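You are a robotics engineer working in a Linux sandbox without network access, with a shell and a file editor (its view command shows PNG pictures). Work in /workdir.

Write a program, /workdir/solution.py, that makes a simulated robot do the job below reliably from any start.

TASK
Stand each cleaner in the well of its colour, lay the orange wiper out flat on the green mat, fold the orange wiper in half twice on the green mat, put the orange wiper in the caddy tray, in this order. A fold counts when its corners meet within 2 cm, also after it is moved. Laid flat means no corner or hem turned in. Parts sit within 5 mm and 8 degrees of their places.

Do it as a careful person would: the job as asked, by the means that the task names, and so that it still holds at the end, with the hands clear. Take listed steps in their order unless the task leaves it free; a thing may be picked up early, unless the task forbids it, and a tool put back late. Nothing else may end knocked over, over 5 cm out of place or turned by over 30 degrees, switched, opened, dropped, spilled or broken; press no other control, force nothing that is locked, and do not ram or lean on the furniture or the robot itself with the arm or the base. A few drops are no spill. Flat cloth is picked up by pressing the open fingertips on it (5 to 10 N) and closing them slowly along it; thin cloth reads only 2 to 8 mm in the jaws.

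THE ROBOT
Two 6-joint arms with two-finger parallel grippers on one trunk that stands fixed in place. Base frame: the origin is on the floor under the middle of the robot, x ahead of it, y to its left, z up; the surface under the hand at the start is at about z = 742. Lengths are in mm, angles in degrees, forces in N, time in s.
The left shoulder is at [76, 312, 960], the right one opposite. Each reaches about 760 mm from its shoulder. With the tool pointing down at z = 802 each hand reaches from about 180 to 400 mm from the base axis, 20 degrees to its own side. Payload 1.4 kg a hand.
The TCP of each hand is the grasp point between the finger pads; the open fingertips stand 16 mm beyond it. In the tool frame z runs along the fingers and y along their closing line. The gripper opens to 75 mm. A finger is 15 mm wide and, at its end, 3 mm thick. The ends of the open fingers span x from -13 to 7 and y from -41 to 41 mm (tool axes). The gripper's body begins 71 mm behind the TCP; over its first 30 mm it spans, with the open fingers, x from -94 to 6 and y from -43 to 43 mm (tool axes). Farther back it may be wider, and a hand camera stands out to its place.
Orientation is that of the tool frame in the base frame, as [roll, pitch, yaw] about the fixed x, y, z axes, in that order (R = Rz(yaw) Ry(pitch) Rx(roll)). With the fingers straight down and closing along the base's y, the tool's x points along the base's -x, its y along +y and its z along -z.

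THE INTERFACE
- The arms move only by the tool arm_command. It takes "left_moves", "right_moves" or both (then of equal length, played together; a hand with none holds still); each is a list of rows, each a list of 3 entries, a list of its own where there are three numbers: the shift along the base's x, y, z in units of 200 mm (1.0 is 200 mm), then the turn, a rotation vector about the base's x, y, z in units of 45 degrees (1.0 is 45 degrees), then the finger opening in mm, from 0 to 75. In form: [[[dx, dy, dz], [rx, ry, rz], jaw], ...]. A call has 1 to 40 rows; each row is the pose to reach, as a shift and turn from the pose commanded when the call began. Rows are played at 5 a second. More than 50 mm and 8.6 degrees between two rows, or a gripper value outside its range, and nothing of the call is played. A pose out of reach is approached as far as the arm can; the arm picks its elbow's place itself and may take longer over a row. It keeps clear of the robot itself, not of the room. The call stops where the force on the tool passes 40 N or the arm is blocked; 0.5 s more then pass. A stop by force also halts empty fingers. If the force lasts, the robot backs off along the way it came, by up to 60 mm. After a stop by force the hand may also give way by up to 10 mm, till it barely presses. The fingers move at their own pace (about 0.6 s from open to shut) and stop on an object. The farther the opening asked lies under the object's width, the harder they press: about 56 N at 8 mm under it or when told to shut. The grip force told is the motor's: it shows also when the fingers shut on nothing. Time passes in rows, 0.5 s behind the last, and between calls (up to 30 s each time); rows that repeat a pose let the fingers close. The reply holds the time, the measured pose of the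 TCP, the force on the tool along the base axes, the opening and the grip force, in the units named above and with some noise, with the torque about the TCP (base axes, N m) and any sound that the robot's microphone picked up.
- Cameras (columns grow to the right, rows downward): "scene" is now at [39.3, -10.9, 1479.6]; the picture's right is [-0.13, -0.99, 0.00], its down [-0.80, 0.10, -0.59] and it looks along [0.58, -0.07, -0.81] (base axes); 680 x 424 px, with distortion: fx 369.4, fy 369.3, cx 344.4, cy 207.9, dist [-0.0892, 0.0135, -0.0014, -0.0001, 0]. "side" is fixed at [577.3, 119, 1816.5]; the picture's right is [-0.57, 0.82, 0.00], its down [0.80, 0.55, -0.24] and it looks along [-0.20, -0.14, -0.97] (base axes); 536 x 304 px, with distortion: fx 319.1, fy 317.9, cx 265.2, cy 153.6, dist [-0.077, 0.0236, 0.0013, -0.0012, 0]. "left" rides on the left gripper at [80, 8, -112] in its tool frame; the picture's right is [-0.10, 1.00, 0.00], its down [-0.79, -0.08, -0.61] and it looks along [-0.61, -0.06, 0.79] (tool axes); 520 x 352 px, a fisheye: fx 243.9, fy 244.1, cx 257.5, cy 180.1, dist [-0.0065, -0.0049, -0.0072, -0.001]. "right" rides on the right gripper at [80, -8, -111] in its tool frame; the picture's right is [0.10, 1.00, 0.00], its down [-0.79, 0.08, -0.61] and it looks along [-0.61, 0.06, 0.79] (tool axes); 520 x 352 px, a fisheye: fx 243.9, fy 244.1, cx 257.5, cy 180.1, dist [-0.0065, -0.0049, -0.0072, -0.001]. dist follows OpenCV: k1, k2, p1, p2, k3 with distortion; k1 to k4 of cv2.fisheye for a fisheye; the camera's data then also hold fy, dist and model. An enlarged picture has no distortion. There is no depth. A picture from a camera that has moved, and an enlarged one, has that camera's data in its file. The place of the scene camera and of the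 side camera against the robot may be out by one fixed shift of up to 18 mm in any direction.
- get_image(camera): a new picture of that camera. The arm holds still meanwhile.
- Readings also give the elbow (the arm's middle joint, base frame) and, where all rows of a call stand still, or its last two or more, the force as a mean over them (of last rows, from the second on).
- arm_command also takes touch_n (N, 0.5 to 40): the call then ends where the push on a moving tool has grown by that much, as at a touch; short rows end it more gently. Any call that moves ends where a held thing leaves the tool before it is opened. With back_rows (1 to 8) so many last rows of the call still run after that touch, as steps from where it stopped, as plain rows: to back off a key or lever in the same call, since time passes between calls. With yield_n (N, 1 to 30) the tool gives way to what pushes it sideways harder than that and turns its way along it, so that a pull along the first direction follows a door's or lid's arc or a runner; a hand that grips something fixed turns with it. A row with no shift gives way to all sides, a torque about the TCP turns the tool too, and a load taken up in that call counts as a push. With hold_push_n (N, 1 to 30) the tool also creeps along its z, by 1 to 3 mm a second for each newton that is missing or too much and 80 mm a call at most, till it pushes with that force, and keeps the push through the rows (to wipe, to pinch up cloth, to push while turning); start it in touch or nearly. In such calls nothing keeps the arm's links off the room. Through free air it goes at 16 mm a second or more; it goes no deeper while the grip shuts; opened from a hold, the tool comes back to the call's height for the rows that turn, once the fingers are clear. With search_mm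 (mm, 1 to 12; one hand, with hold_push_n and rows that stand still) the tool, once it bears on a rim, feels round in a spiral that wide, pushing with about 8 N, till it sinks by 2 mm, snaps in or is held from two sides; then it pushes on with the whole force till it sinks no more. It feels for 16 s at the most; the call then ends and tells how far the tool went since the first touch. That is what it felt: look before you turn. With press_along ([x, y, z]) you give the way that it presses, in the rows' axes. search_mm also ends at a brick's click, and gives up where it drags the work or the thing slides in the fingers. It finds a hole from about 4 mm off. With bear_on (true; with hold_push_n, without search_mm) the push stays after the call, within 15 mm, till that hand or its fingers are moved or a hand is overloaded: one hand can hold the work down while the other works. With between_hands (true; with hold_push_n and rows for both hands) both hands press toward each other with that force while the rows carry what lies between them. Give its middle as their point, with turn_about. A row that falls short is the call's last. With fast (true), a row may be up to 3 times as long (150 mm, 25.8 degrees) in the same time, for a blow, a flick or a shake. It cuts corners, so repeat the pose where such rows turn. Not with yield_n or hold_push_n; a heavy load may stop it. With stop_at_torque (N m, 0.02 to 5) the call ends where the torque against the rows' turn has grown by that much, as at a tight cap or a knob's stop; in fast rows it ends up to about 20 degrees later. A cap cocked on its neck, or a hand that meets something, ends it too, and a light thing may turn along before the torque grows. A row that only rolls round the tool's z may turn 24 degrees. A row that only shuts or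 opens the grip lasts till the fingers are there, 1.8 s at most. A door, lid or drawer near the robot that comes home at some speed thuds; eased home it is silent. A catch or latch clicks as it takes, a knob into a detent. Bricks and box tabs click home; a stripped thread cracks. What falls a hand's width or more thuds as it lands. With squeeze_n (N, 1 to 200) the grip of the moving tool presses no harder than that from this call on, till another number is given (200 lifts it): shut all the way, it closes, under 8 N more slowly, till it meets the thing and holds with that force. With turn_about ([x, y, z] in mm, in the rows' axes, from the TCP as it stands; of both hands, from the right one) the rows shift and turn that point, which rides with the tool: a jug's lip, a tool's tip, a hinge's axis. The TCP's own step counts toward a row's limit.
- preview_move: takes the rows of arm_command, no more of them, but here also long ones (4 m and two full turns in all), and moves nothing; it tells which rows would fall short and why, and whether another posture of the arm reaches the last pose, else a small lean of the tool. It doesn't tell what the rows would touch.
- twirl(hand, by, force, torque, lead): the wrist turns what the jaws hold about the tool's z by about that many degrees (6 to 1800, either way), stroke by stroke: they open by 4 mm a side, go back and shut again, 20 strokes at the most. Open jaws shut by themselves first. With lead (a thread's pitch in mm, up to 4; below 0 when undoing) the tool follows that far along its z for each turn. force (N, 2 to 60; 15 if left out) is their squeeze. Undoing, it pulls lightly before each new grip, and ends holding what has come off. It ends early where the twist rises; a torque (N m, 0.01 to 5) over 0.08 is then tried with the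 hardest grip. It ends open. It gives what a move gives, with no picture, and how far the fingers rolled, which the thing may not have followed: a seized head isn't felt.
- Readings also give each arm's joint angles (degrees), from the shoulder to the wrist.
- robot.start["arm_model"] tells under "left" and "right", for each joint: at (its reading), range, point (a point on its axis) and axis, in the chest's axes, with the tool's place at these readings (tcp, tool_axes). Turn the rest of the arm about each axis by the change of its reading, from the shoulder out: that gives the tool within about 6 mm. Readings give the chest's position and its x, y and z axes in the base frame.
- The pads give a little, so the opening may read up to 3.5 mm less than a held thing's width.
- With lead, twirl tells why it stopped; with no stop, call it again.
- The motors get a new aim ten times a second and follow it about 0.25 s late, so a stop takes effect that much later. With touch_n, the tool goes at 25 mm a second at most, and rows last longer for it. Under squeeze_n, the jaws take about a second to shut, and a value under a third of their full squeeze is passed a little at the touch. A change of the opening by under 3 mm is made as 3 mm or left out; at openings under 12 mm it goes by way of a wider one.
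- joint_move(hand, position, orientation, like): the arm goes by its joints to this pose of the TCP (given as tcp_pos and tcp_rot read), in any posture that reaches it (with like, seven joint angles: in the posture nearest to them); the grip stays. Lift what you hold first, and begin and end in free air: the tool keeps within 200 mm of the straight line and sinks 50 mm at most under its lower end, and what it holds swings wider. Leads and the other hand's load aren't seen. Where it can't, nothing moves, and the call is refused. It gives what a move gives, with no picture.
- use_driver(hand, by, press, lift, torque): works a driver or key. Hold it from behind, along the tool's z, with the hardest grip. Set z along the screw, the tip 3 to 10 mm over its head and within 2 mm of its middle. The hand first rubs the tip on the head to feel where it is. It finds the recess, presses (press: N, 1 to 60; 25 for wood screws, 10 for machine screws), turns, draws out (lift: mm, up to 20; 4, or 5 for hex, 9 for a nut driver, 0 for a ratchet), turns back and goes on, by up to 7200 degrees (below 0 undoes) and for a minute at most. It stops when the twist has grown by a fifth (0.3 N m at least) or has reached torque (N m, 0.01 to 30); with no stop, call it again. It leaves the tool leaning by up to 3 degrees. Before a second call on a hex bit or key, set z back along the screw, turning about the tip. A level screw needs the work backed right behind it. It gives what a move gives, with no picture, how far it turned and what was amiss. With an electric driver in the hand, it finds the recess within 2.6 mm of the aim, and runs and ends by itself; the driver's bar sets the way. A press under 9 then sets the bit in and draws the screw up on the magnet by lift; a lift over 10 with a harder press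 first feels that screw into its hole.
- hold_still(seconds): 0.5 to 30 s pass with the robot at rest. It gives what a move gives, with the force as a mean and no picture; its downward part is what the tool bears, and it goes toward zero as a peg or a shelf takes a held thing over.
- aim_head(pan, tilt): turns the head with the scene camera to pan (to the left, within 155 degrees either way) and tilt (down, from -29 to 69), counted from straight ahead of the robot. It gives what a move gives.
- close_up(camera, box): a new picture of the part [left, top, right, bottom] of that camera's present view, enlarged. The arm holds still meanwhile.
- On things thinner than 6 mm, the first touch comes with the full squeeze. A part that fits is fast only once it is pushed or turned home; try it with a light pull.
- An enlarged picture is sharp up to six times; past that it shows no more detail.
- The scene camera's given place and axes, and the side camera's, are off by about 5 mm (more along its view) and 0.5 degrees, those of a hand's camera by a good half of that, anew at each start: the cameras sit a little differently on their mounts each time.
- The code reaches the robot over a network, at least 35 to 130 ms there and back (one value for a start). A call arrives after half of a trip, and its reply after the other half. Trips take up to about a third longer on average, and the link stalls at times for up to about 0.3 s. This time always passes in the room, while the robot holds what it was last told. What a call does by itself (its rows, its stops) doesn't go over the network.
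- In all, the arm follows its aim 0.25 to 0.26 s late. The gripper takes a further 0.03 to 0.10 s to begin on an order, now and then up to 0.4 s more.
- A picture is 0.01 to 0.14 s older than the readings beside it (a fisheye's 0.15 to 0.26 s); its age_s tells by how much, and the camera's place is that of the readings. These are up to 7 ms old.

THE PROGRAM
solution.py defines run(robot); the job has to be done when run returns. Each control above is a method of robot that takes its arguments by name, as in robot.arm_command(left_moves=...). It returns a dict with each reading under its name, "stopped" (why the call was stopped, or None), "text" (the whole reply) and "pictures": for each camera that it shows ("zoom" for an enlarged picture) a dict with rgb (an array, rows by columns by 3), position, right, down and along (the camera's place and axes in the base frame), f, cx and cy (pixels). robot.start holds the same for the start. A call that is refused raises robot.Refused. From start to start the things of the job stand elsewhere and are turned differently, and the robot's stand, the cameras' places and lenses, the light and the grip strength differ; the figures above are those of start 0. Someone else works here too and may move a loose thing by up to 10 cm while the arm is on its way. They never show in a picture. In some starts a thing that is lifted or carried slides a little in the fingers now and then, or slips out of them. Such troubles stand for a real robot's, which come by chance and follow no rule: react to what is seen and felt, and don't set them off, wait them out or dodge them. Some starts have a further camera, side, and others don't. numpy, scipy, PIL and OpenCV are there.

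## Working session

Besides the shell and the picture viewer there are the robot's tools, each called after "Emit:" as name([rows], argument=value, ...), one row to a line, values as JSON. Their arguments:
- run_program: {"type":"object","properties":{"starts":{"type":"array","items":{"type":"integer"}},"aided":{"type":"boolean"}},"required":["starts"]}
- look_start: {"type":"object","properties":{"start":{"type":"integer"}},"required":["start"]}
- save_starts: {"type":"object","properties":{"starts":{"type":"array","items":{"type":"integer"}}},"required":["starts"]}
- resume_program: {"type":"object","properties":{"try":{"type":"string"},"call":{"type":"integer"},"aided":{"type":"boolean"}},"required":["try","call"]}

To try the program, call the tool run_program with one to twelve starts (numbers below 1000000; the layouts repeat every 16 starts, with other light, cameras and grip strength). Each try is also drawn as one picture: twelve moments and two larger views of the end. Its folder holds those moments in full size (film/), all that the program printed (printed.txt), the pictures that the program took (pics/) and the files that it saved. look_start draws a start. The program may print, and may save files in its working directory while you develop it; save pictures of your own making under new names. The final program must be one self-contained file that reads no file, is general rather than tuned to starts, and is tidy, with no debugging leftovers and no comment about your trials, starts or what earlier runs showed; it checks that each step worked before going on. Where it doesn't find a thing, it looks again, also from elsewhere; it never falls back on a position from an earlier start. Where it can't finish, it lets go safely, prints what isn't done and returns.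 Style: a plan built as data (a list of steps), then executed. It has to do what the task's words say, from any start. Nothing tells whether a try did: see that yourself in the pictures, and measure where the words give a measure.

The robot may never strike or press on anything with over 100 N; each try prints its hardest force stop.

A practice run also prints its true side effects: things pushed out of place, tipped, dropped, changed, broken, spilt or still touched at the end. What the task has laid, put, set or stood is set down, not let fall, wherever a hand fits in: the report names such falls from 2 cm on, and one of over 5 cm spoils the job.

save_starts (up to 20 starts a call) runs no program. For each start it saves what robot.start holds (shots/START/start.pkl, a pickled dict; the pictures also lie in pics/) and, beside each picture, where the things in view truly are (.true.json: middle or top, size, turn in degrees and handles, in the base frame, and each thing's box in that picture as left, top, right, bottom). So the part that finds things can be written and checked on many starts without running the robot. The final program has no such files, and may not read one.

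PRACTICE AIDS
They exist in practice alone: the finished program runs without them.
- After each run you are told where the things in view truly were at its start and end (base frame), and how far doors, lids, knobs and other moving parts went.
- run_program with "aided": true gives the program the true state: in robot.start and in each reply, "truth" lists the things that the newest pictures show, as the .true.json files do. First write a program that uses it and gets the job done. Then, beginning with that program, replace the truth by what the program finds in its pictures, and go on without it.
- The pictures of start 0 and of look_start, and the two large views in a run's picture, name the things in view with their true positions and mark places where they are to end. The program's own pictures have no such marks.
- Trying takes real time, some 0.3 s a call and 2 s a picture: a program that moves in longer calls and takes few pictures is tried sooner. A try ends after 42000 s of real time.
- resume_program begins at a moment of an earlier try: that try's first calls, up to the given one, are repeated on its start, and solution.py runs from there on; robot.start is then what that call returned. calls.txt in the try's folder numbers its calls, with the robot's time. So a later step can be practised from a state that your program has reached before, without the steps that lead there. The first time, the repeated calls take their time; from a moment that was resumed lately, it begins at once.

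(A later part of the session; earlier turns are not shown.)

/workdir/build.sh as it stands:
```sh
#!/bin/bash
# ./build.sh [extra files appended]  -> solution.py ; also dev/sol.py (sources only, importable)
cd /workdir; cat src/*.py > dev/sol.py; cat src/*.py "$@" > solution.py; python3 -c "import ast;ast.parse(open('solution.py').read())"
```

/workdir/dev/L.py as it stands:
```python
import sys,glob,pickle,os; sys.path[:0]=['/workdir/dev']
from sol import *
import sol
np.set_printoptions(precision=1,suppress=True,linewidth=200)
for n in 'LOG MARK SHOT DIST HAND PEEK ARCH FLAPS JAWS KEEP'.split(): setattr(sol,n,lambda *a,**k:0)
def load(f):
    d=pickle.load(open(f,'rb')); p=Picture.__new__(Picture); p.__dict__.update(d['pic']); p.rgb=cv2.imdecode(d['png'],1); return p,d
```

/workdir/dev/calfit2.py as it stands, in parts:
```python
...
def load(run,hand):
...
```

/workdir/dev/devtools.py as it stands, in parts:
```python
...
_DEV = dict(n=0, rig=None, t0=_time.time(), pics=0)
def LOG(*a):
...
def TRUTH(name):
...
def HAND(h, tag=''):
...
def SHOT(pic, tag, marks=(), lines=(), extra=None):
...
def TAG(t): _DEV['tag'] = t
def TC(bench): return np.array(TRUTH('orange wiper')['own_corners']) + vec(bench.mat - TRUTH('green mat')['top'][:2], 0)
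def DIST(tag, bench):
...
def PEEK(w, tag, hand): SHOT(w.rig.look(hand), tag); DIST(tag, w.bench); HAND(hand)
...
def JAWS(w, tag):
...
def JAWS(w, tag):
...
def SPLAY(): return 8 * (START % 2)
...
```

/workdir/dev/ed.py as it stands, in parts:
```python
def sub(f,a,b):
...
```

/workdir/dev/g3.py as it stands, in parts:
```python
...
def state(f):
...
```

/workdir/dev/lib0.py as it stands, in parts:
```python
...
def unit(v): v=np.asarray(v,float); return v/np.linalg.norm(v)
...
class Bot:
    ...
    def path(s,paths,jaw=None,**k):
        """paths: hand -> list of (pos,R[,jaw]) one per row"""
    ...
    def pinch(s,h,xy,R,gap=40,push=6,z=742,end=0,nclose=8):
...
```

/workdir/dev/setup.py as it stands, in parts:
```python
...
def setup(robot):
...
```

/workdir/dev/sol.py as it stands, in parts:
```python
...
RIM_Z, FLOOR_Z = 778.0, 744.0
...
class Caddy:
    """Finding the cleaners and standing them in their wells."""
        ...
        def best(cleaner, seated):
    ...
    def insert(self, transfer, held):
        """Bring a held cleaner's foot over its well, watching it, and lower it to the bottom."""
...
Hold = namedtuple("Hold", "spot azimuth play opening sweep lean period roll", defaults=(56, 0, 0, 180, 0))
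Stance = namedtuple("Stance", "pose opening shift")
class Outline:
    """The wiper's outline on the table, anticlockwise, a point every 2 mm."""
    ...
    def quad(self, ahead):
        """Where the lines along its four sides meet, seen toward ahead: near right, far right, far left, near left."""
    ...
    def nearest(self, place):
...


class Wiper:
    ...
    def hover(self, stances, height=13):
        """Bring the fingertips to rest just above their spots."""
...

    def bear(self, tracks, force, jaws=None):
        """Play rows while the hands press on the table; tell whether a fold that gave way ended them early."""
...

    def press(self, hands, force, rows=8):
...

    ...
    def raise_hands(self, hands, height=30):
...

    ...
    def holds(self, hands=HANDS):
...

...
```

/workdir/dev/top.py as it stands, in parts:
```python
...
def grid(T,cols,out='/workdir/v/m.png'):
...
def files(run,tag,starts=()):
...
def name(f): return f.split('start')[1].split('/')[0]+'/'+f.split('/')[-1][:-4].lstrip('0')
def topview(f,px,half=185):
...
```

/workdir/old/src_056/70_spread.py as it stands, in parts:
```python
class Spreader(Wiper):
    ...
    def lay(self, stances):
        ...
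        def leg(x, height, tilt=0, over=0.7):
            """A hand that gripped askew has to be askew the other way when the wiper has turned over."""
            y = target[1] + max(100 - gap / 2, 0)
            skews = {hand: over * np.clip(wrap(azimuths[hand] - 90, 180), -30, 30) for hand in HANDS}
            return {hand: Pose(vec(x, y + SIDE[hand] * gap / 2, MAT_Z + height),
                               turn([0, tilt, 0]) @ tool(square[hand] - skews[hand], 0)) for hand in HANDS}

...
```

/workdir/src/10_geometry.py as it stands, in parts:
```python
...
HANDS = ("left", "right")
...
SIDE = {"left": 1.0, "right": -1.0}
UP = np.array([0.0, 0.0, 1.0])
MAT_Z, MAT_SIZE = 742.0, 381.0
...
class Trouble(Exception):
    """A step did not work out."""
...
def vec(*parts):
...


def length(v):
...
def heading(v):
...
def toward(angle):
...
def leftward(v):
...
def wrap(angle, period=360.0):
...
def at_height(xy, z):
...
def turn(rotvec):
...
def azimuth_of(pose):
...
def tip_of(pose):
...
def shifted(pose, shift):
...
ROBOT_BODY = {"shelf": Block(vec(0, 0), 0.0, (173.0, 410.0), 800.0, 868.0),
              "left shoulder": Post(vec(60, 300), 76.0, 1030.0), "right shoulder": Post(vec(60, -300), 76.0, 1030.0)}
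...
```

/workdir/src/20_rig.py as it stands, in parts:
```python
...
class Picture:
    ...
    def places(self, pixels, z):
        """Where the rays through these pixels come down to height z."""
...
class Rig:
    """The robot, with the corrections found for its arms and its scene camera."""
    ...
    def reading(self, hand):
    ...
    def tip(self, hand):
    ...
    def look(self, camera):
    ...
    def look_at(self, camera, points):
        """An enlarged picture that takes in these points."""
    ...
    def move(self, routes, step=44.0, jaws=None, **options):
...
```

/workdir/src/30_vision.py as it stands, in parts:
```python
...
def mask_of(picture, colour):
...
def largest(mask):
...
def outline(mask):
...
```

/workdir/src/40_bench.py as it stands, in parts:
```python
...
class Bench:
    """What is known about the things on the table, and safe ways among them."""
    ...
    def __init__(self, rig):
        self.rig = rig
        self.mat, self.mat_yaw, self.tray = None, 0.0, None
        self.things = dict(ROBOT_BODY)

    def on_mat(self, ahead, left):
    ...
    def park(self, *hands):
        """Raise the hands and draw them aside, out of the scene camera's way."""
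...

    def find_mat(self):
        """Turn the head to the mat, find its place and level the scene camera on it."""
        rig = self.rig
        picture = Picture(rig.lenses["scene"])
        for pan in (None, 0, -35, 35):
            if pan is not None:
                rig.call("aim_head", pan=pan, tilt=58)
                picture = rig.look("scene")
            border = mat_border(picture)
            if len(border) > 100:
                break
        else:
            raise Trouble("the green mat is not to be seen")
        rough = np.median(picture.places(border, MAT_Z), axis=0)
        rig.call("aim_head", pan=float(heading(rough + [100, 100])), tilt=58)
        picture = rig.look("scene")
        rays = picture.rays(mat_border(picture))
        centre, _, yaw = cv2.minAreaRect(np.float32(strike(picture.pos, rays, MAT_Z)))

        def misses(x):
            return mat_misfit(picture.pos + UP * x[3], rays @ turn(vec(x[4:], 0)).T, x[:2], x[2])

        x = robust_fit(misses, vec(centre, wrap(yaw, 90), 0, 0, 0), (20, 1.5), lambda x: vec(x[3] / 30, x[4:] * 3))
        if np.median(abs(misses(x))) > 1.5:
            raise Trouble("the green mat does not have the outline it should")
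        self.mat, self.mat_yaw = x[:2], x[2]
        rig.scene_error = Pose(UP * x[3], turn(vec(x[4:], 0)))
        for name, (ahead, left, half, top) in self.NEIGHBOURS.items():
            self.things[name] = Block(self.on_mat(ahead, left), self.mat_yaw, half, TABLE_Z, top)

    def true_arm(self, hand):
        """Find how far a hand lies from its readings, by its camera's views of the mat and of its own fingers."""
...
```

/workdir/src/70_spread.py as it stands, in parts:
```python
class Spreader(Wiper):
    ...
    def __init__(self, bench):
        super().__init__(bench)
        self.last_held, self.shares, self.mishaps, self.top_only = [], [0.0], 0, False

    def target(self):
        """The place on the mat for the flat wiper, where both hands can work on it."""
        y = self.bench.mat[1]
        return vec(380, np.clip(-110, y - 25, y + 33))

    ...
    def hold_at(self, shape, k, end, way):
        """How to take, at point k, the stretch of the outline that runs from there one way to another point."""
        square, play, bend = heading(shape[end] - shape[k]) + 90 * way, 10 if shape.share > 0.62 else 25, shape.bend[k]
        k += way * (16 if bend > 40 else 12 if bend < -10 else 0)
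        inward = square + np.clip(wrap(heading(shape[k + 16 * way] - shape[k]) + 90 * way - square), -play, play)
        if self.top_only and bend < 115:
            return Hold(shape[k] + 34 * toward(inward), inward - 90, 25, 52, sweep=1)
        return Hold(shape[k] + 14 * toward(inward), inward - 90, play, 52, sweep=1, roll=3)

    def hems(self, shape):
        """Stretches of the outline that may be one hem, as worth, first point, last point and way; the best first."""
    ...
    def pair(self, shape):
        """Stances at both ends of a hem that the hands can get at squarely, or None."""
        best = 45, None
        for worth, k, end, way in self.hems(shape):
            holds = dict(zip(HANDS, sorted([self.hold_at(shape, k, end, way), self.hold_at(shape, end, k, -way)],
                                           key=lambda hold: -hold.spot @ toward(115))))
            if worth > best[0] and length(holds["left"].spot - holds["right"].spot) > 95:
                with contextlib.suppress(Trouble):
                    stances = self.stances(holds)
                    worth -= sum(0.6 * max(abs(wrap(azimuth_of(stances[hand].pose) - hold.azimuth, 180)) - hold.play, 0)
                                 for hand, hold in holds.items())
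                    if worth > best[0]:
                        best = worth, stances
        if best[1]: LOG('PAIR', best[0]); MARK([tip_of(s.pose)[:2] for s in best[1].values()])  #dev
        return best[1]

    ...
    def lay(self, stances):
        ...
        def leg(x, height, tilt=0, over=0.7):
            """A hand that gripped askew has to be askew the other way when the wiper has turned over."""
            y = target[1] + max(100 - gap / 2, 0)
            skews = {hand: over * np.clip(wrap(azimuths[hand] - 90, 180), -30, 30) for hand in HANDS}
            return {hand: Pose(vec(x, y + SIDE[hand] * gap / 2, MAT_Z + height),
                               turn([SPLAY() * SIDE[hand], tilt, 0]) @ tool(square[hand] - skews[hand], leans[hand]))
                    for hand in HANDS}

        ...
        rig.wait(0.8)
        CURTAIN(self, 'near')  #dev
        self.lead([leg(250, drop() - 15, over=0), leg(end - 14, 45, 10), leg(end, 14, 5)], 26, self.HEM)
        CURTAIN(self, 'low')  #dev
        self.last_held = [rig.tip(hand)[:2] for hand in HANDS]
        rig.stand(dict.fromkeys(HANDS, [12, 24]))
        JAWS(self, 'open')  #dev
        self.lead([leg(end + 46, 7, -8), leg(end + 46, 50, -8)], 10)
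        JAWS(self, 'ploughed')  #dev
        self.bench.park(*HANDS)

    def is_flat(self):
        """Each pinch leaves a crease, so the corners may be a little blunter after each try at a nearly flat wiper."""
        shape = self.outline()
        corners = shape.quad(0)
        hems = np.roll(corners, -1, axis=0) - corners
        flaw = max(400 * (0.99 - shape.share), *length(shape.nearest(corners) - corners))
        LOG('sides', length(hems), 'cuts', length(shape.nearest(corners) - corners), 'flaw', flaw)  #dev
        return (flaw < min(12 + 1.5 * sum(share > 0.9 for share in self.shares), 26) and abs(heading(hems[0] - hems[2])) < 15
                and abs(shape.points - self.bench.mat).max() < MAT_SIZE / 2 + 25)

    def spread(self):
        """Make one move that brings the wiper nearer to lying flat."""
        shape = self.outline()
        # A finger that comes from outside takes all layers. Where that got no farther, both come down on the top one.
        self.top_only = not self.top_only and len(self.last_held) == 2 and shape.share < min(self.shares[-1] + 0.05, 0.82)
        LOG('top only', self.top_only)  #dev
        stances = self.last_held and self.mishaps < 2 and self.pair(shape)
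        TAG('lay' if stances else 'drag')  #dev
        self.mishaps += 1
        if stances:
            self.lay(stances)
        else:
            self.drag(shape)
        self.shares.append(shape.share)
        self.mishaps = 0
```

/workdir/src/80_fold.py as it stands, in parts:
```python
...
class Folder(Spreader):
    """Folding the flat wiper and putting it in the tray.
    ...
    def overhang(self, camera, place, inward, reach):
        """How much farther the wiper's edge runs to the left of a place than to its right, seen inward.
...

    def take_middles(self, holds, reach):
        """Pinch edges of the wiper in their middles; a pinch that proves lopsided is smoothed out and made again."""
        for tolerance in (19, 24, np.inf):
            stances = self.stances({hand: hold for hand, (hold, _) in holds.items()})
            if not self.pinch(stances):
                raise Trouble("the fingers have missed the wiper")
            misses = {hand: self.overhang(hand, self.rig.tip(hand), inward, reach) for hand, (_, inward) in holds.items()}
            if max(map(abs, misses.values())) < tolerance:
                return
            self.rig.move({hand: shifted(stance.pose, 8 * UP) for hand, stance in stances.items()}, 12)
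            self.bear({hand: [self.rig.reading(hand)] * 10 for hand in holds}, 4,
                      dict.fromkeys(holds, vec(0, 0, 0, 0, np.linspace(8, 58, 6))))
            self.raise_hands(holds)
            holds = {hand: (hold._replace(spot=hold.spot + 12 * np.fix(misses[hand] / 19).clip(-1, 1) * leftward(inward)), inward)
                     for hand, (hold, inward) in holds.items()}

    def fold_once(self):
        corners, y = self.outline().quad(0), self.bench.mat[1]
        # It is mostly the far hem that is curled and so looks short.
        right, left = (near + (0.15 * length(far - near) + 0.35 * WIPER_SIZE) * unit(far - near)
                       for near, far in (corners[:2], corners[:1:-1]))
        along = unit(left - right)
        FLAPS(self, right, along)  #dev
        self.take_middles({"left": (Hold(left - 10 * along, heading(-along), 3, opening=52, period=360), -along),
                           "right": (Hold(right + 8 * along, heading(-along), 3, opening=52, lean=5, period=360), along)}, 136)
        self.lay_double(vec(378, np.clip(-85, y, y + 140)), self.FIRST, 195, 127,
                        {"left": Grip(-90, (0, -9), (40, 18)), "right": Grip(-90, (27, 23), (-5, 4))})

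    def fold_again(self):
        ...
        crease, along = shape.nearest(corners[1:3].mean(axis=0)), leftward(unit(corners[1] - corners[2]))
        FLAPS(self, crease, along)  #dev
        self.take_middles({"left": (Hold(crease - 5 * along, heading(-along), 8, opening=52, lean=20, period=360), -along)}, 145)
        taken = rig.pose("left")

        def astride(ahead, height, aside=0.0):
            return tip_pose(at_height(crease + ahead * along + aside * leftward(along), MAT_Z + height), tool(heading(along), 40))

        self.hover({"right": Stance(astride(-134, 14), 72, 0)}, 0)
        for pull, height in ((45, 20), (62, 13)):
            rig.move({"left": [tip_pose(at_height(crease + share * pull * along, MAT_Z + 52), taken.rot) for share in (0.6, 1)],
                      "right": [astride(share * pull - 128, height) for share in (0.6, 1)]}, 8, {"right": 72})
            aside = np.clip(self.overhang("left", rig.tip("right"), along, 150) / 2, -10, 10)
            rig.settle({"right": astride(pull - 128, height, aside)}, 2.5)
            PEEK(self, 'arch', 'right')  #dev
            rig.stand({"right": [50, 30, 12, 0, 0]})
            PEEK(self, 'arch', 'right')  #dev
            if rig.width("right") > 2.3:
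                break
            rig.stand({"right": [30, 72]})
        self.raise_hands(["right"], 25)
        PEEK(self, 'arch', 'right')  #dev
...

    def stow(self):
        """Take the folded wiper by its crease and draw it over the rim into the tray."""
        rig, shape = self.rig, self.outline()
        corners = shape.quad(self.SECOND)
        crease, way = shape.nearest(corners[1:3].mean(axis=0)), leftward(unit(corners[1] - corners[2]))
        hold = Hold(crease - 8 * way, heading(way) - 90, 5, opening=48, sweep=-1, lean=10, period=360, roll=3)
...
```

View /workdir/v/m.png

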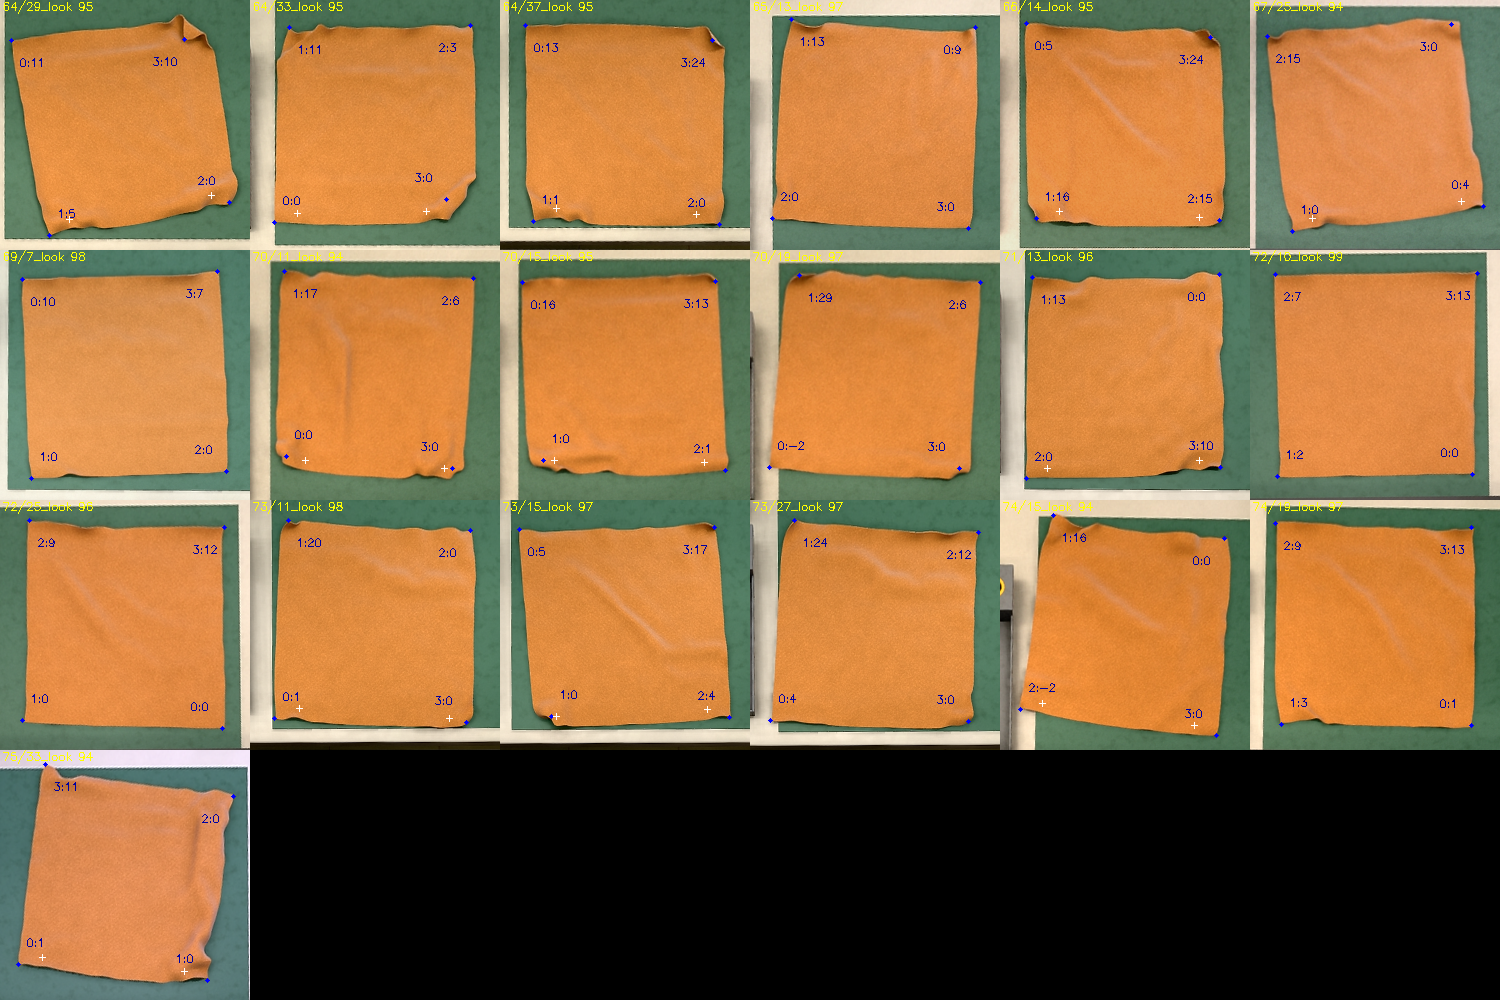

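```bash
cd /workdir/dev; python seq.py 058; cat seq.py; cat /tmp/dry/k.py 2>/dev/null || ls dry
```

```text
64 d30 l38 l57 l80 l91 l60 l67 l88 l95 l95 l95 l95
65 d33 d43 l66 l75 l97 F H[8,13] Q45 d35 d39 l43 l66 l85 l94
66 d41 !a_move_ended_early:_the_left_hand_ l39 l46 l72 l95 !miss !miss d34 l45 l40 l22 l26 d21
67 d35 l43 l33 d35 l45 l51 l59 l83 l92 l94 l55 l69
68 d23 d37 l49 l68 !a_move_ended_early:_the_left_hand_ l37 d43 l55 l47 l43 l47 l52 l52 l76
69 d34 l66 l98 F H[3,3] Q11 T9
70 d36 l54 l65 l94 l95 l97 F H[14,45] Q78 d35 l37 l52 l77
71 d43 l37 l67 l85 l96 l90 l62 !miss l81 !a_move_ended_early:_the_left_hand_ l61 l53
72 d31 l66 !miss l99 F H[2,6] !miss l59 l96 F H[2,6] !miss d34 l41 l41 !miss l95
73 d34 l41 l40 l79 l98 l97 l69 l81 l97 F H[16,26] !miss
74 d33 l59 l51 l53 l94 l97 F H[9,14] Q28 !miss T36
75 d29 d34 l80 l65 !a_move_ended_early:_the_left_hand_ d32 l35 l56 l53 l58 l86 l94 l96
import sys,glob,re
for f in sorted(glob.glob(f'/workdir/runs/{sys.argv[1]}_*/dev.log'),key=lambda f:int(f.split('start')[1].split('/')[0])):
    out=[]
    for l in open(f):
        m=re.search(r'== (\w+) ([\d.]+) C .* d (\[.*\]) top .* open ([\d.]+)',l)
        if m and m[1] in('half','quarter','tray'): d=eval(m[3]); out.append(f"{m[1][0].upper()}{sorted(d)[:2] if m[1]=='half' else max(d)}".replace(' ',''))
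        elif m and m[1] not in('look','trouble'): out.append(f"{m[1][0]}{round(100*float(m[4]))}")
        elif 'TROUBLE' in l: out.append('!'+('miss' if 'missed' in l else 'slip' if 'left the tool' in l or 'slipped' in l else l.split('TROUBLE')[1].strip()[:34].replace(' ','_')))
        elif 'FLAT' in l: out.append('~F' if 'NEARLY' in l else 'F')
        elif 'SEATED' in l: out.append('|')
        elif 'CRASH' in l: out.append('CRASH')
    print(f.split('start')[1].split('/')[0],*out)
import sys,time; sys.path[:0]=['/workdir','/workdir/dev']
import solution as S, numpy as np, os
from fake import Fake
from solution import *
if os.path.exists('dev.log'): os.remove('dev.log')
for n in 'MARK SHOT DIST HAND PEEK ARCH FLAPS JAWS CURTAIN'.split(): setattr(S,n,lambda *a,**k:0)
if os.environ.get('V'): S.JAWS=lambda w,tag:print('      ',tag,*[f"{h[0]} {w.rig.tip(h).round()} az {azimuth_of(w.rig.pose(h)):.0f} dir {np.degrees(np.arcsin(w.rig.pose(h).rot[:2,2])).round()}" for h in HANDS]); S.PEEK=lambda w,tag,h:S.JAWS(w,tag); S.CURTAIN=S.JAWS
S.Arm.lower=lambda *a:0; S.Folder.overhang=lambda *a:0
_st=S.Wiper.stances
def st2(self,h):
    r=_st(self,h)
    if os.environ.get("V"): print("       stance",*[f"{k[0]} az {azimuth_of(s.pose)-h[k].azimuth:.0f} lean {np.degrees(np.arcsin(-s.pose.rot[2,0])):.0f}" for k,s in r.items()])
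    return r
S.Wiper.stances=st2
S.REGRIP=22; S.stagger=lambda *a:20; S._DEV['top']=0; S._DEV['truth']={'green mat':{'top':[0,0,0]}}
for st,mat in ((8,(360,-95)),(2,(410,-245)),(1,(360,-245)),(11,(360,-45)),(3,(360,-195)),(5,(410,-145))):
    r=Fake(st); rig=Rig(r); bench=Bench(rig); bench.mat=vec(mat); S._DEV['rig']=rig; furnish(bench)
    P={h:rig.pose(h) for h in HANDS}; J={h:75 for h in HANDS}; worst=[99,99,99,99,0]; where=['']*5
    def check(h,p,R,j):
        P[h]=rig.arms[h].true(Pose(p,R)); J[h]=j; room=rig.arms[h].room(P[h]); c=rig.arms[h].clearance(P[h],gripper_points(j),bench.obstacles())
        g=KDTree(placed(P[OTHER[h]],gripper_points(J[OTHER[h]]))).query(placed(P[h],gripper_points(j)))[0].min()
        l=rig.arms[h].clearance(P[h],gripper_points(j),rig.arms[OTHER[h]].limbs(P[OTHER[h]]))
        for k,v in enumerate([room,c,g,l,-np.degrees(np.arccos(-P[h].rot[2,2]))]):
            if v<worst[k]: worst[k]=v; where[k]=f'{h[0]}{tip_of(P[h]).astype(int)}' if v<(3,12,3,3,-50)[k] else ''
    r.check=check
    def arm_command(_f=r.arm_command,**k):
        if 'left_moves' in k and 'right_moves' in k:
            r.check=None; p0={h:rig.reading(h) for h in HANDS}; out=_f(**k); r.check=check
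            for rows in zip(k['left_moves'],k['right_moves']):
                for h,(d,t,j) in zip(HANDS,rows): P[h]=rig.arms[h].true(Pose(p0[h].pos+200*vec(d),turn(45*vec(t))@p0[h].rot)); J[h]=j
                for h,(d,t,j) in zip(HANDS,rows): check(h,p0[h].pos+200*vec(d),turn(45*vec(t))@p0[h].rot,j)
            return out
        return _f(**k)
    r.arm_command=arm_command
    def poly(pts):
        pts=np.array(pts,float); return Outline(np.vstack([np.linspace(a,b,int(length(b-a)/2),endpoint=False) for a,b in zip(pts,np.roll(pts,-1,0))]))
    def rect(c,yaw,a,b): return poly([c+i*a*toward(yaw)+j*b*toward(yaw+90) for i,j in ((-1,-1),(1,-1),(1,1),(-1,1))])
    sp=Spreader(bench); w=Folder(bench); y=mat[1]
    slim=rect(sp.target(),0,146,110); flat=rect(sp.target(),0,146,146); half=rect(vec(380,np.clip(-85,y,y+140)-56),93,73,146); quarter=rect(vec(410,np.clip(-105,y-60,y+92))-54*toward(20),20,73,73)
    bench.park(*HANDS); print(mat)
    for name,shape,f in (('drag',quarter,lambda:sp.drag(quarter)),('lay',flat,lambda:(setattr(sp,'last_held',[flat.middle+[-140,140],flat.middle+[-140,-140]]),sp.lay(sp.pair(flat)))),('lay2',flat,lambda:(setattr(sp,'last_held',[flat.middle+[140,140],flat.middle+[140,-140]]),sp.lay(sp.pair(flat)))),('lay3',slim,lambda:sp.lay(sp.pair(slim))),('fold1',flat,w.fold_once),('sq1',half,lambda:inspect(w,w.FIRST,'')),('fold2',half,w.fold_again),('sq2',quarter,lambda:inspect(w,w.SECOND,'')),('stow',quarter,w.stow)):
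        if len(sys.argv)>1 and name not in sys.argv: continue
        S.Wiper.outline=lambda self:shape; worst[:]=[99,99,99,99,0]; t=time.time(); t0=r.s['t']
        try: f()
        except Trouble as e: print(e); bench.park(*HANDS)
        print('  ',name,round(r.s['t']-t0),f's cpu {time.time()-t:.0f} room/clear/gap/limb/tilt',np.round(worst).astype(int),*where)
```

```bash
cd /workdir/dev; cat > hq.py <<'EOF'
"""hq.py tag RUN... : vision vs truth for halves / quarters"""
from top import *
rows=[]; tag=sys.argv[1]; F=[]
for run in sys.argv[2:]:
  for f in files(run,tag):
    p,d=load(f); t=d['truth']['orange wiper']
    if 'border' not in (d['extra'] or {}): continue
    s=Outline(d['extra']['border']); q=s.quad(85 if tag=='half' else 20); c=np.array(t['own_corners']); D=np.sort(length(c[:,None]-c)[np.triu_indices(4,1)]); D2=np.sort(length((c[:,None]-c)[...,:2])[np.triu_indices(4,1)])
    e=D[1] if tag=='half' else D[-1]
    rows.append((e,f,f"{run} {name(f):14s} {D[:2].round() if tag=='half' else (round(e),round(D2[-1]))} share {s.share:.3f} sides {length(np.roll(q,-1,0)-q).round().astype(int)} cuts {length(s.nearest(q)-q).round().astype(int)} diag {length(q[:2]-q[2:]).round().astype(int)} top {t['top_z']}"))
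rows.sort()
for _,_,r in rows: print(r)
grid([topview(f,250,185 if tag=='half' else 125) for _,f,_ in rows],6)
EOF
python hq.py quarter 056 057 058; python hq.py half 055 057 058
```

```text
058 69/20_quarter  (11, 10) share 0.254 sides [152 148 152 147] cuts [5 3 3 3] diag [210 214] top 760.0
058 74/32_quarter  (28, 28) share 0.256 sides [159 138 155 154] cuts [ 6  2  8 11] diag [209 219] top 774.0
058 65/26_quarter  (45, 45) share 0.278 sides [156 140 161 185] cuts [ 9  1  3 31] diag [219 233] top 772.0
058 70/32_quarter  (79, 79) share 0.286 sides [187 147 146 208] cuts [62  1 12 19] diag [257 223] top 767.0
057 66/36_quarter  (88, 88) share 0.268 sides [144 127 182 184] cuts [ 9  1  2 28] diag [191 252] top 781.0
058 69/10_half     [4. 4.] share 0.477 sides [138 294 145 295] cuts [6 2 1 7] diag [325 329] top 755.0
058 72/28_half     [2. 6.] share 0.494 sides [144 296 149 298] cuts [8 1 5 6] diag [332 330] top 756.0
058 72/13_half     [2. 7.] share 0.488 sides [144 292 146 300] cuts [6 1 3 6] diag [331 328] top 755.0
058 65/16_half     [ 8. 13.] share 0.488 sides [143 293 147 301] cuts [10  2  2  8] diag [332 329] top 757.0
055 61/17_half     [ 2. 15.] share 0.481 sides [148 288 144 294] cuts [10  3  4  6] diag [326 325] top 754.0
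058 74/22_half     [ 9. 15.] share 0.491 sides [142 298 148 304] cuts [ 9 11  5  5] diag [335 333] top 765.0
055 57/26_half     [ 7. 18.] share 0.486 sides [147 289 146 296] cuts [ 9  2  1 10] diag [328 326] top 762.0
055 59/20_half     [ 3. 18.] share 0.495 sides [148 291 146 301] cuts [12  1  1  5] diag [335 326] top 756.0
055 54/16_half     [17. 18.] share 0.495 sides [145 291 148 308] cuts [18  4  4  7] diag [338 328] top 756.0
055 62/14_half     [ 5. 20.] share 0.498 sides [145 296 150 295] cuts [5 3 2 7] diag [331 330] top 762.0
057 66/28_half     [ 5. 21.] share 0.482 sides [142 292 145 299] cuts [5 1 1 7] diag [330 328] top 761.0
055 48/22_half     [22. 22.] share 0.458 sides [141 295 129 300] cuts [2 4 6 8] diag [326 327] top 763.0
055 51/16_half     [ 5. 22.] share 0.483 sides [142 292 144 296] cuts [9 1 1 6] diag [326 329] top 758.0
058 73/30_half     [16. 27.] share 0.481 sides [147 289 140 304] cuts [19  5  1  6] diag [334 325] top 760.0
055 56/12_half     [12. 28.] share 0.497 sides [145 294 147 304] cuts [14  3  3  3] diag [340 326] top 759.0
055 54/31_half     [30. 36.] share 0.512 sides [152 300 146 309] cuts [21  1  3  5] diag [341 336] top 757.0
058 70/22_half     [14. 45.] share 0.480 sides [143 295 145 306] cuts [ 7  3 13 20] diag [333 334] top 759.0
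```

View /workdir/v/m.png

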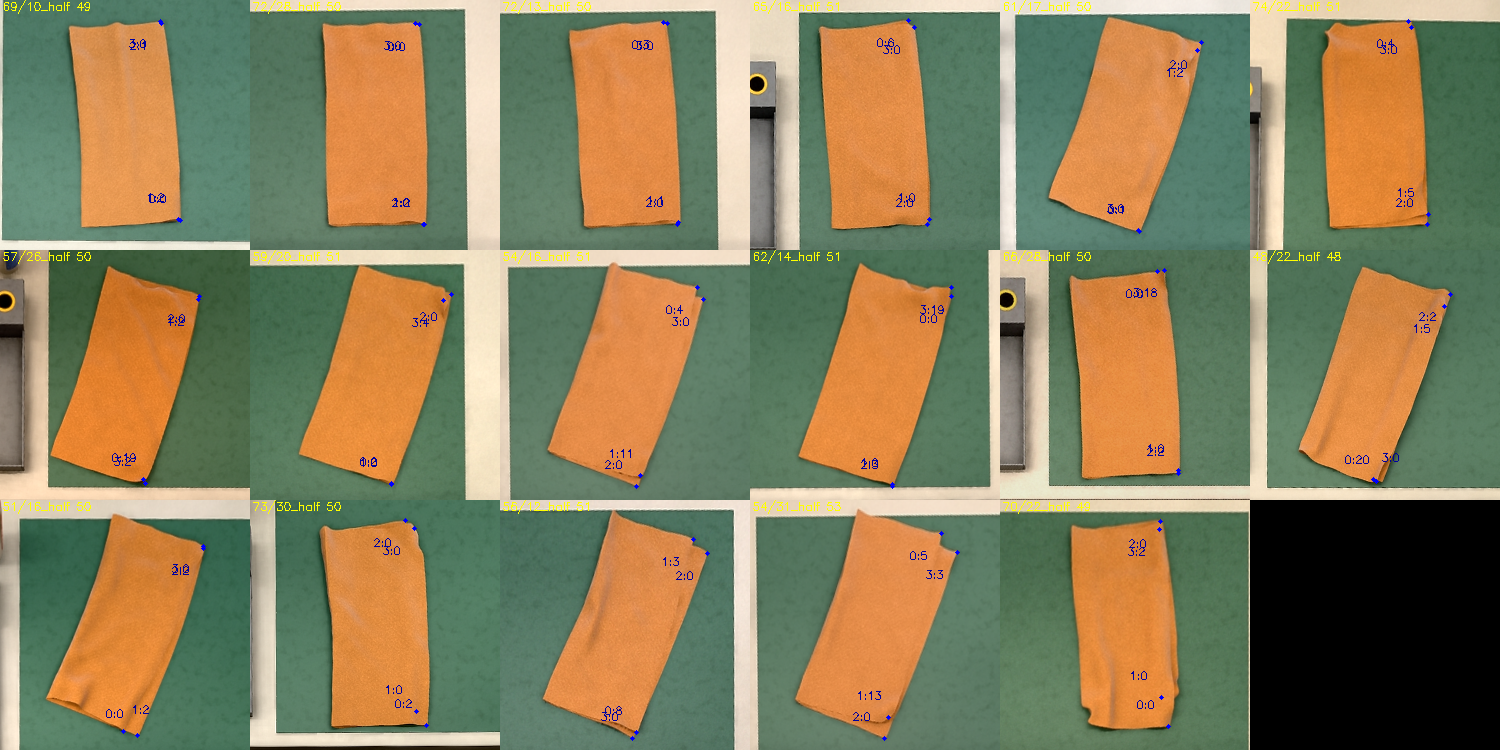

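```bash
cd /workdir; cp -r src old/src_058; cat dev/ed.py; python - <<'EOF'
import sys; sys.path.insert(0,'dev')
from ed import *
f='src/70_spread.py'
sub(f,"""        self.last_held, self.shares, self.mishaps, self.top_only = [], [0.0], 0, False
""","""        self.last_held, self.shares, self.mishaps, self.top_only, self.stroked = [], [0.0], 0, False, True
""")
sub(f,"return vec(380, np.clip(-110, y - 25, y + 33))","return vec(np.interp(y, (-245, -150), (384, 392)), np.clip(-110, y - 25, y + 33))")
sub(f,"""        if self.top_only and bend < 115:
            return Hold(shape[k] + 34 * toward(inward), inward - 90, 25, 52, sweep=1)
        return Hold(shape[k] + 14 * toward(inward), inward - 90, play, 52, sweep=1, roll=3)
""","""        if self.top_only and bend < 115:
            return Hold(shape[k] + 34 * toward(inward), inward - 90, 25, 52, sweep=1)
        spot = shape[k] + 14 * toward(inward)
        return Hold(spot + [np.clip(240 - spot[0], 0, 16), 0], inward - 90, play, 52, sweep=1, roll=3)
""")
sub(f,"""            if worth > best[0] and length(holds["left"].spot - holds["right"].spot) > 95:
""","""            left, span = holds["left"], holds["right"].spot - holds["left"].spot
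            way = 1 if toward(left.azimuth) @ span > 0 else -1
            holds["left"] = left._replace(azimuth=left.azimuth + 90 - 90 * way, sweep=way, period=360)
            if worth > best[0] and length(span) > 95:
""")
sub(f,"""wrap(azimuth_of(stances[hand].pose) - hold.azimuth, 180))""","""wrap(azimuth_of(stances[hand].pose) - hold.azimuth, hold.period))""")
sub(f,"turn([SPLAY() * SIDE[hand], tilt, 0])","turn([0, tilt, 0])")
sub(f,"""        JAWS(self, 'ploughed')  #dev
        self.bench.park(*HANDS)
""","""        JAWS(self, 'ploughed')  #dev
        self.bench.park(*HANDS)
        self.stroked = False

    def strokes(self, shape):
        \"\"\"A hand and its stance for each blunt corner of a nearly flat wiper.\"\"\"
        corners, found = shape.quad(0), []
        for corner, least, hands in zip(corners, (11, 4, 4, 11), (HANDS[::-1], HANDS[::-1], HANDS, HANDS)):
            cut, inward = length(shape.nearest(corner) - corner), unit(corners.mean(axis=0) - corner)
            hold = Hold(corner + 31 * inward, heading(inward) - 90, 12, 74, sweep=1, roll=-1.5)
            if least < cut < 40:
                found += [(hand, stance) for hand in hands if (stance := self.stance(hand, hold))][:1]
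        return found

    def stroke(self, hand, stance):
        \"\"\"Hold the wiper down with one finger, and smooth a corner outward with the other.\"\"\"
        self.hover({hand: Stance(shifted(stance.pose, 0.86 * stance.shift), 10, 0)}, 16)
        self.press([hand], 5)
        HAND(hand, f'stroke {tip_of(stance.pose) + .86 * stance.shift}')  #dev
        shares = np.minimum(np.arange(1, 11) / 8, 1)
        self.bear({hand: [shifted(self.rig.reading(hand), -0.86 * share * stance.shift) for share in shares]}, 5,
                  {hand: 10 + shares * (stance.opening - 10)})
        PEEK(self, 'stroke', hand)  #dev
        self.raise_hands([hand], 45)
        self.bench.park(hand)
""")
cut(f,"    def is_flat(self):","    def spread(self):",'''    def is_flat(self):
        """Each pinch leaves a crease, so the corners may be a little blunter after each try at a nearly flat wiper."""
        shape = self.outline()
        corners = shape.quad(0)
        hems = np.roll(corners, -1, axis=0) - corners
        flaw = max(300 * (0.99 - shape.share), *length(shape.nearest(corners) - corners) + [0, 2, 2, 0])
        LOG('sides', length(hems), 'cuts', length(shape.nearest(corners) - corners), 'flaw', flaw)  #dev
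        return (flaw < min(9.5 + sum(share > 0.9 for share in self.shares), 24) and abs(heading(hems[0] - hems[2])) < 15
                and abs(shape.points - self.bench.mat).max() < MAT_SIZE / 2 + 25 and (self.stroked or not self.strokes(shape)))

''')
sub(f,"""        shape = self.outline()
        # A finger""","""        shape = self.outline()
        strokes = self.strokes(shape) if shape.share > 0.8 and not self.stroked else []
        self.stroked = True
        if strokes:
            TAG('stroke')  #dev
            for hand, stance in strokes:
                self.stroke(hand, stance)
            return
        # A finger""")
f='src/80_fold.py'
cut(f,"    def take_middles(self, holds, reach):","    def fold_once(self):",'''    def take_middles(self, holds, reach):
        """Pinch edges of the wiper in their middles; a pinch that proves lopsided is smoothed out and made again."""
        for tolerance in (15, 18, 22, 26):
            stances = self.stances({hand: hold for hand, (hold, _) in holds.items()})
            taken = self.pinch(stances)
            misses = {hand: self.overhang(hand, self.rig.tip(hand), inward, reach) for hand, (_, inward) in holds.items()}
            if taken and max(map(abs, misses.values())) < tolerance:
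                return
            laden = [hand for hand in holds if self.holds([hand])]
            if laden:
                self.rig.move({hand: shifted(stances[hand].pose, 8 * UP) for hand in laden}, 12)
                self.bear({hand: [self.rig.reading(hand)] * 10 for hand in laden}, 4,
                          dict.fromkeys(laden, vec(0, 0, 0, 0, np.linspace(8, 58, 6))))
                self.raise_hands(laden)
            if max(map(abs, misses.values())) > 60:
                break
            for hand, (hold, inward) in holds.items():
                shift = 10 * np.fix(misses[hand] / tolerance).clip(-1, 1) * leftward(inward) if hand in laden else 4 * inward
                holds[hand] = hold._replace(spot=hold.spot + shift), inward
        raise Trouble("the fingers have missed the middle of the wiper")

''')
sub(f,"""        self.hover({"right": Stance(astride(-134, 14), 72, 0)}, 0)
        for pull, height in ((45, 20), (62, 13)):
""","""        width = np.clip((crease - shape.nearest(corners[::3].mean(axis=0))) @ along, 130, 146)
        LOG('width', width)  #dev
        self.hover({"right": Stance(astride(12 - width, 14), 72, 0)}, 0)
        for pull, depth, height in ((45, 19 - width, 20), (60, 28 - width, 14), (60, 42 - width, 12)):
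""")
sub(f,"astride(share * pull - 128, height)","astride(share * pull + depth, height)")
sub(f,"astride(pull - 128, height, aside)","astride(pull + depth, height, aside)")
sub(f,'''    def stow(self):''','''    def is_half(self):
        shape = self.outline()
        corners = shape.quad(self.FIRST)
        sides, cuts = length(np.roll(corners, -1, axis=0) - corners), length(shape.nearest(corners) - corners)
        LOG('half?', sides, cuts)  #dev
        return 0.45 < shape.share < 0.52 and abs(sides - [145, 294, 145, 297]).max() < 14 and cuts.max() < 18

    def is_quarter(self):
        shape = self.outline()
        corners = shape.quad(self.SECOND)
        sides, cuts = length(np.roll(corners, -1, axis=0) - corners), length(shape.nearest(corners) - corners)
        LOG('quarter?', sides, cuts)  #dev
        return 0.22 < shape.share < 0.27 and abs(sides - 149).max() < 10 and cuts[3] < 11

    def is_stowed(self):
        (tray, yaw), rig = self.bench.tray, self.rig
        picture = rig.look_at("scene", at_height(tray + 190 * toward(yaw + vec(45, 135, 225, 315)), FLOOR_Z))
        points = picture.places(outline(largest(mask_of(picture, "orange"))), FLOOR_Z + 6)
        SHOT(picture, 'tray', extra=dict(mat=self.bench.mat, border=points, tray=self.bench.tray)); DIST('== tray 0.0', self.bench)  #dev
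        return len(points) > 40 and abs((points - tray) @ toward(yaw + vec(0, 90)).T).max() < 106

    def stow(self):''')
EOF
cat > src/90_plan.py <<'EOF'


# ----------------------------------------------------------------- the plan

# A step is done when its check holds. Its action is tried so many times at most, and recover follows any trouble.
Step = namedtuple("Step", "name action check tries recover")


def plan(rig):
    bench = Bench(rig)
    caddy, wiper = Caddy(bench), Folder(bench)
    return [
        Step("find the green mat", bench.find_mat, lambda: bench.mat is not None, 3, bench.stand_back),
        Step("find the caddy", caddy.survey, lambda: caddy.row is not None, 3, bench.stand_back),
        Step("true up the arms", bench.true_arms, lambda: not bench.untrue, 4, bench.stand_back),
        Step("stand each cleaner in the well of its colour", caddy.fill, caddy.is_full, 12, bench.stand_back),
        Step("lay the wiper out flat on the mat", wiper.spread, wiper.is_flat, 120, wiper.let_go),
        Step("fold the wiper in half", wiper.fold_once, wiper.is_half, 16, wiper.let_go),
        Step("fold the wiper in half again", wiper.fold_again, wiper.is_quarter, 12, wiper.let_go),
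        Step("put the wiper in the tray", wiper.stow, wiper.is_stowed, 8, wiper.let_go),
    ]


def attempt(action):
    """Run an action; tell whether it went without trouble and did not answer no."""
    try:
        return action() in (None, True)
    except Trouble as trouble:
        print(f"Trouble: {trouble}.")
        LOG('TROUBLE', trouble); [HAND(h, 'trouble') for h in HANDS]; SHOT(_DEV['rig'].look('scene'), 'trouble'); TAG('trouble')  #dev
        return False


def execute(steps):
    """Work through the steps, always going on behind the last one whose check holds; tell which are left undone."""
    tries, now = [0] * len(steps), 0
    while now < len(steps) and tries[now] < steps[now].tries:
        tries[now] += 1
        BEGIN(steps[now])  #dev
        if not attempt(steps[now].action):
            attempt(steps[now].recover)
        now = next((k + 1 for k in range(now, -1, -1) if attempt(steps[k].check)), 0)
    return steps[now:]


def run(robot):
    for step in execute(plan(Rig(robot))):
        print(f"Not done: {step.name}.")
EOF
python - <<'EOF'
import sys; sys.path.insert(0,'/workdir/dev')
from ed import *
f='/workdir/src/40_bench.py'
sub(f,"""        self.things = dict(ROBOT_BODY)
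""","""        self.things, self.untrue = dict(ROBOT_BODY), list(HANDS)
""")
sub(f,'''    def find_mat(self):
        """Turn the head to the mat, find its place and level the scene camera on it."""
        rig = self.rig
''','''    def stand_back(self):
        self.park(*HANDS)

    def find_mat(self):
        """Turn the head to the mat, find its place and level the scene camera on it."""
        rig = self.rig
        self.stand_back()
''')
open(f,'a').write('''
    def true_arms(self):
        for hand in list(self.untrue):
            self.true_arm(hand)
            self.untrue.remove(hand)
''')
EOF
cat >> dev/devtools.py <<'EOF'
def BEGIN(step):
    n = step.action.__name__
    if _DEV['rig'] and _DEV['rig'].state['t'] > _DEV.get('limit', 1e9) and n == 'spread': raise Trouble('time limit')
    if n == 'fold_once': LOG('FLAT')
    _DEV['after'] = dict(fold_once='half', fold_again='quarter').get(n)
def SEEN(w, picture, shape):
    tag = _DEV.pop('tag', 'look')
    if _DEV.get('after'): TAG(_DEV.pop('after'))
    SHOT(picture, tag, marks=TC(w.bench) if TRUTH('orange wiper') else [], extra=dict(border=shape.points, mat=w.bench.mat, yaw=w.bench.mat_yaw))
    DIST(f'== {tag} {shape.share:.3f}', w.bench)
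    if tag in ('half', 'quarter'):
        q = shape.quad(w.FIRST if tag == 'half' else w.SECOND)
        for k in ((0, 3) if tag == 'half' else (0,)): SHOT(w.rig.look_at('scene', at_height(q[k] + 45 * toward(np.arange(4) * 90), 745)), tag + f'_zoom{k}', extra=dict(q=q, mat=w.bench.mat))
EOF
cat > dev/expU.py <<'EOF'

def run2(robot):
    rig, bench, _ = setup(robot); _DEV['limit'] = rig.state['t'] + 560
    steps = plan(rig)[4:]; steps[0].action.__self__.bench = bench
    LOG('LEFT', [s.name for s in execute(steps)])
EOF
sed -i "s/,('sq1',half,lambda:inspect(w,w.FIRST,''))//; s/,('sq2',quarter,lambda:inspect(w,w.SECOND,''))/,('stroke',blunt,lambda:[(print('    ',h,tip_of(s.pose).round(),round(azimuth_of(s.pose)),round(lean_of(s.pose))),sp.stroke(h,s)) for h,s in sp.strokes(blunt)])/; s/    slim=rect/    blunt=poly(sp.target()+np.array([(-146,-120),(-120,-146),(120,-146),(146,-120),(146,120),(120,146),(-120,146),(-146,120)])); slim=rect/" /tmp/dry/k.py
./build.sh dev/devtools.py dev/setup.py dev/expU.py; cd /tmp/dry && python k.py lay lay2 stroke fold1 fold2 2>&1 | tail -70
```

```text
def sub(f,a,b):
    s=open(f).read(); assert s.count(a)==1,(f,a,s.count(a)); open(f,'w').write(s.replace(a,b))
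def cut(f,start,end,new):
    s=open(f).read(); i=s.index(start); j=s.index(end,i) if end else len(s); open(f,'w').write(s[:i]+new+s[j:])
(360, -95)
   lay 32 s cpu 3 room/clear/gap/limb/tilt [  9  14  79  56 -31]     
   lay2 32 s cpu 2 room/clear/gap/limb/tilt [  9  25  53  24 -28]     
   fold1 33 s cpu 4 room/clear/gap/limb/tilt [  9  21  49   7 -36]     
   fold2 37 s cpu 2 room/clear/gap/limb/tilt [ 10  26  28  52 -40]     
     right [ 268. -234.  744.] -45 -10
     right [ 516. -234.  744.] 45 0
     left [516.  14. 744.] -45 15
     left [268.  14. 744.] 45 -10
   stroke 51 s cpu 2 room/clear/gap/limb/tilt [ 10  26  99  99 -15]     
(410, -245)
   lay 38 s cpu 4 room/clear/gap/limb/tilt [  5   2  39  56 -33]  l[ 537 -110  752]   
   lay2 34 s cpu 3 room/clear/gap/limb/tilt [  8  17  41   4 -50]     
   fold1 33 s cpu 4 room/clear/gap/limb/tilt [  8  21  50   8 -39]     
   fold2 38 s cpu 2 room/clear/gap/limb/tilt [  9  21  25  51 -40]     
     right [ 260. -336.  744.] -45 -15
     right [ 508. -336.  744.] 45 0
     left [508. -88. 744.] -45 30
     left [260. -88. 744.] 50 -5
   stroke 53 s cpu 2 room/clear/gap/limb/tilt [  8  24  99  99 -30]     
(360, -245)
   lay 37 s cpu 3 room/clear/gap/limb/tilt [  6  21  58  56 -37]     
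   lay2 35 s cpu 3 room/clear/gap/limb/tilt [  8  17  41   4 -42]     
   fold1 33 s cpu 4 room/clear/gap/limb/tilt [  8  21  50   8 -39]     
   fold2 38 s cpu 3 room/clear/gap/limb/tilt [  9  12  27  52 -40]     
     right [ 260. -336.  744.] -45 -15
     right [ 508. -336.  744.] 45 0
     left [508. -88. 744.] -25 30
     left [260. -88. 744.] 50 -5
   stroke 52 s cpu 2 room/clear/gap/limb/tilt [ 13  21  99  99 -30]     
(360, -45)
   lay 32 s cpu 2 room/clear/gap/limb/tilt [  9  30  63  17 -22]     
   lay2 32 s cpu 2 room/clear/gap/limb/tilt [  9  25  52  14 -21]     
   fold1 33 s cpu 4 room/clear/gap/limb/tilt [  8  21  47   3 -35]    r[514 -37 758] 
   fold2 37 s cpu 2 room/clear/gap/limb/tilt [ 10  29  28  54 -40]     
     right [ 268. -194.  744.] -45 -10
     right [ 516. -194.  744.] 45 0
     left [516.  54. 744.] -45 10
     left [268.  54. 744.] 45 -10
   stroke 51 s cpu 2 room/clear/gap/limb/tilt [  7  33  99  99 -10]     
(360, -195)
   lay 33 s cpu 3 room/clear/gap/limb/tilt [  9  15  89  81 -36]     
   lay2 34 s cpu 3 room/clear/gap/limb/tilt [  9  21  48  17 -35]     
   fold1 33 s cpu 4 room/clear/gap/limb/tilt [  7  21  49   7 -36]     
   fold2 38 s cpu 3 room/clear/gap/limb/tilt [ 10  15  28  52 -40]     
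     right [ 264. -286.  744.] -45 -10
     right [ 512. -286.  744.] 45 0
     left [512. -38. 744.] -25 25
     left [264. -38. 744.] 45 -5
   stroke 51 s cpu 2 room/clear/gap/limb/tilt [ 11  19  99  99 -25]     
(410, -145)
   lay 36 s cpu 3 room/clear/gap/limb/tilt [  8  17  59  47 -33]     
   lay2 33 s cpu 2 room/clear/gap/limb/tilt [  8  13  52  25 -28]     
   fold1 33 s cpu 4 room/clear/gap/limb/tilt [  9  21  49   7 -36]     
   fold2 37 s cpu 2 room/clear/gap/limb/tilt [ 10  28  28  52 -40]     
     right [ 268. -236.  744.] -45 -10
     right [ 516. -236.  744.] 45 0
     left [516.  12. 744.] -35 15
     left [268.  12. 744.] 55 0
   stroke 52 s cpu 2 room/clear/gap/limb/tilt [ 10  23  99  99 -15]     
```

```bash
cd /tmp/dry && V=1 python k.py lay 2>&1 | sed -n 9,26p
```

```text
   lay 32 s cpu 3 room/clear/gap/limb/tilt [  9  14  79  56 -31]     
(410, -245)
       stance r az 130 lean -5 l az -75 lean 20
       stance l az 45 lean 30 r az -0 lean -0
       hang l [ 330. -108. 1042.] az -88 dir [  5. -29.] r [ 330. -316. 1042.] az 86 dir [28.  5.]
       near l [ 205. -111. 1018.] az -88 dir [  1. -30.] r [ 205. -313. 1018.] az 85 dir [24. 14.]
       low l [ 492. -111.  756.] az -92 dir [ 24. -15.] r [ 492. -313.  756.] az 87 dir [1. 8.]
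       open l [ 492. -111.  756.] az -92 dir [ 24. -15.] r [ 492. -313.  756.] az 87 dir [1. 8.]
       ploughed l [ 538. -111.  792.] az -132 dir [  7. -29.] r [ 538. -313.  792.] az 86 dir [2. 8.]
   lay 38 s cpu 4 room/clear/gap/limb/tilt [  5   2  39  56 -33]  l[ 537 -110  752]   
(360, -245)
       stance l az 65 lean 30 r az -0 lean -0
       hang l [ 330. -111. 1043.] az -88 dir [  5. -29.] r [ 330. -313. 1043.] az 86 dir [18. 10.]
       near l [ 205. -112. 1019.] az -88 dir [  1. -30.] r [ 205. -309. 1019.] az 85 dir [24. 14.]
       low l [ 492. -112.  756.] az -99 dir [ -0. -32.] r [ 492. -309.  756.] az 86 dir [-8.  9.]
       open l [ 492. -112.  756.] az -99 dir [ -0. -32.] r [ 492. -309.  756.] az 86 dir [-8.  9.]
       ploughed l [ 538. -112.  792.] az -98 dir [  8. -36.] r [ 538. -309.  792.] az 84 dir [-2. 11.]
   lay 37 s cpu 4 room/clear/gap/limb/tilt [  6  21  58  56 -37]     
```

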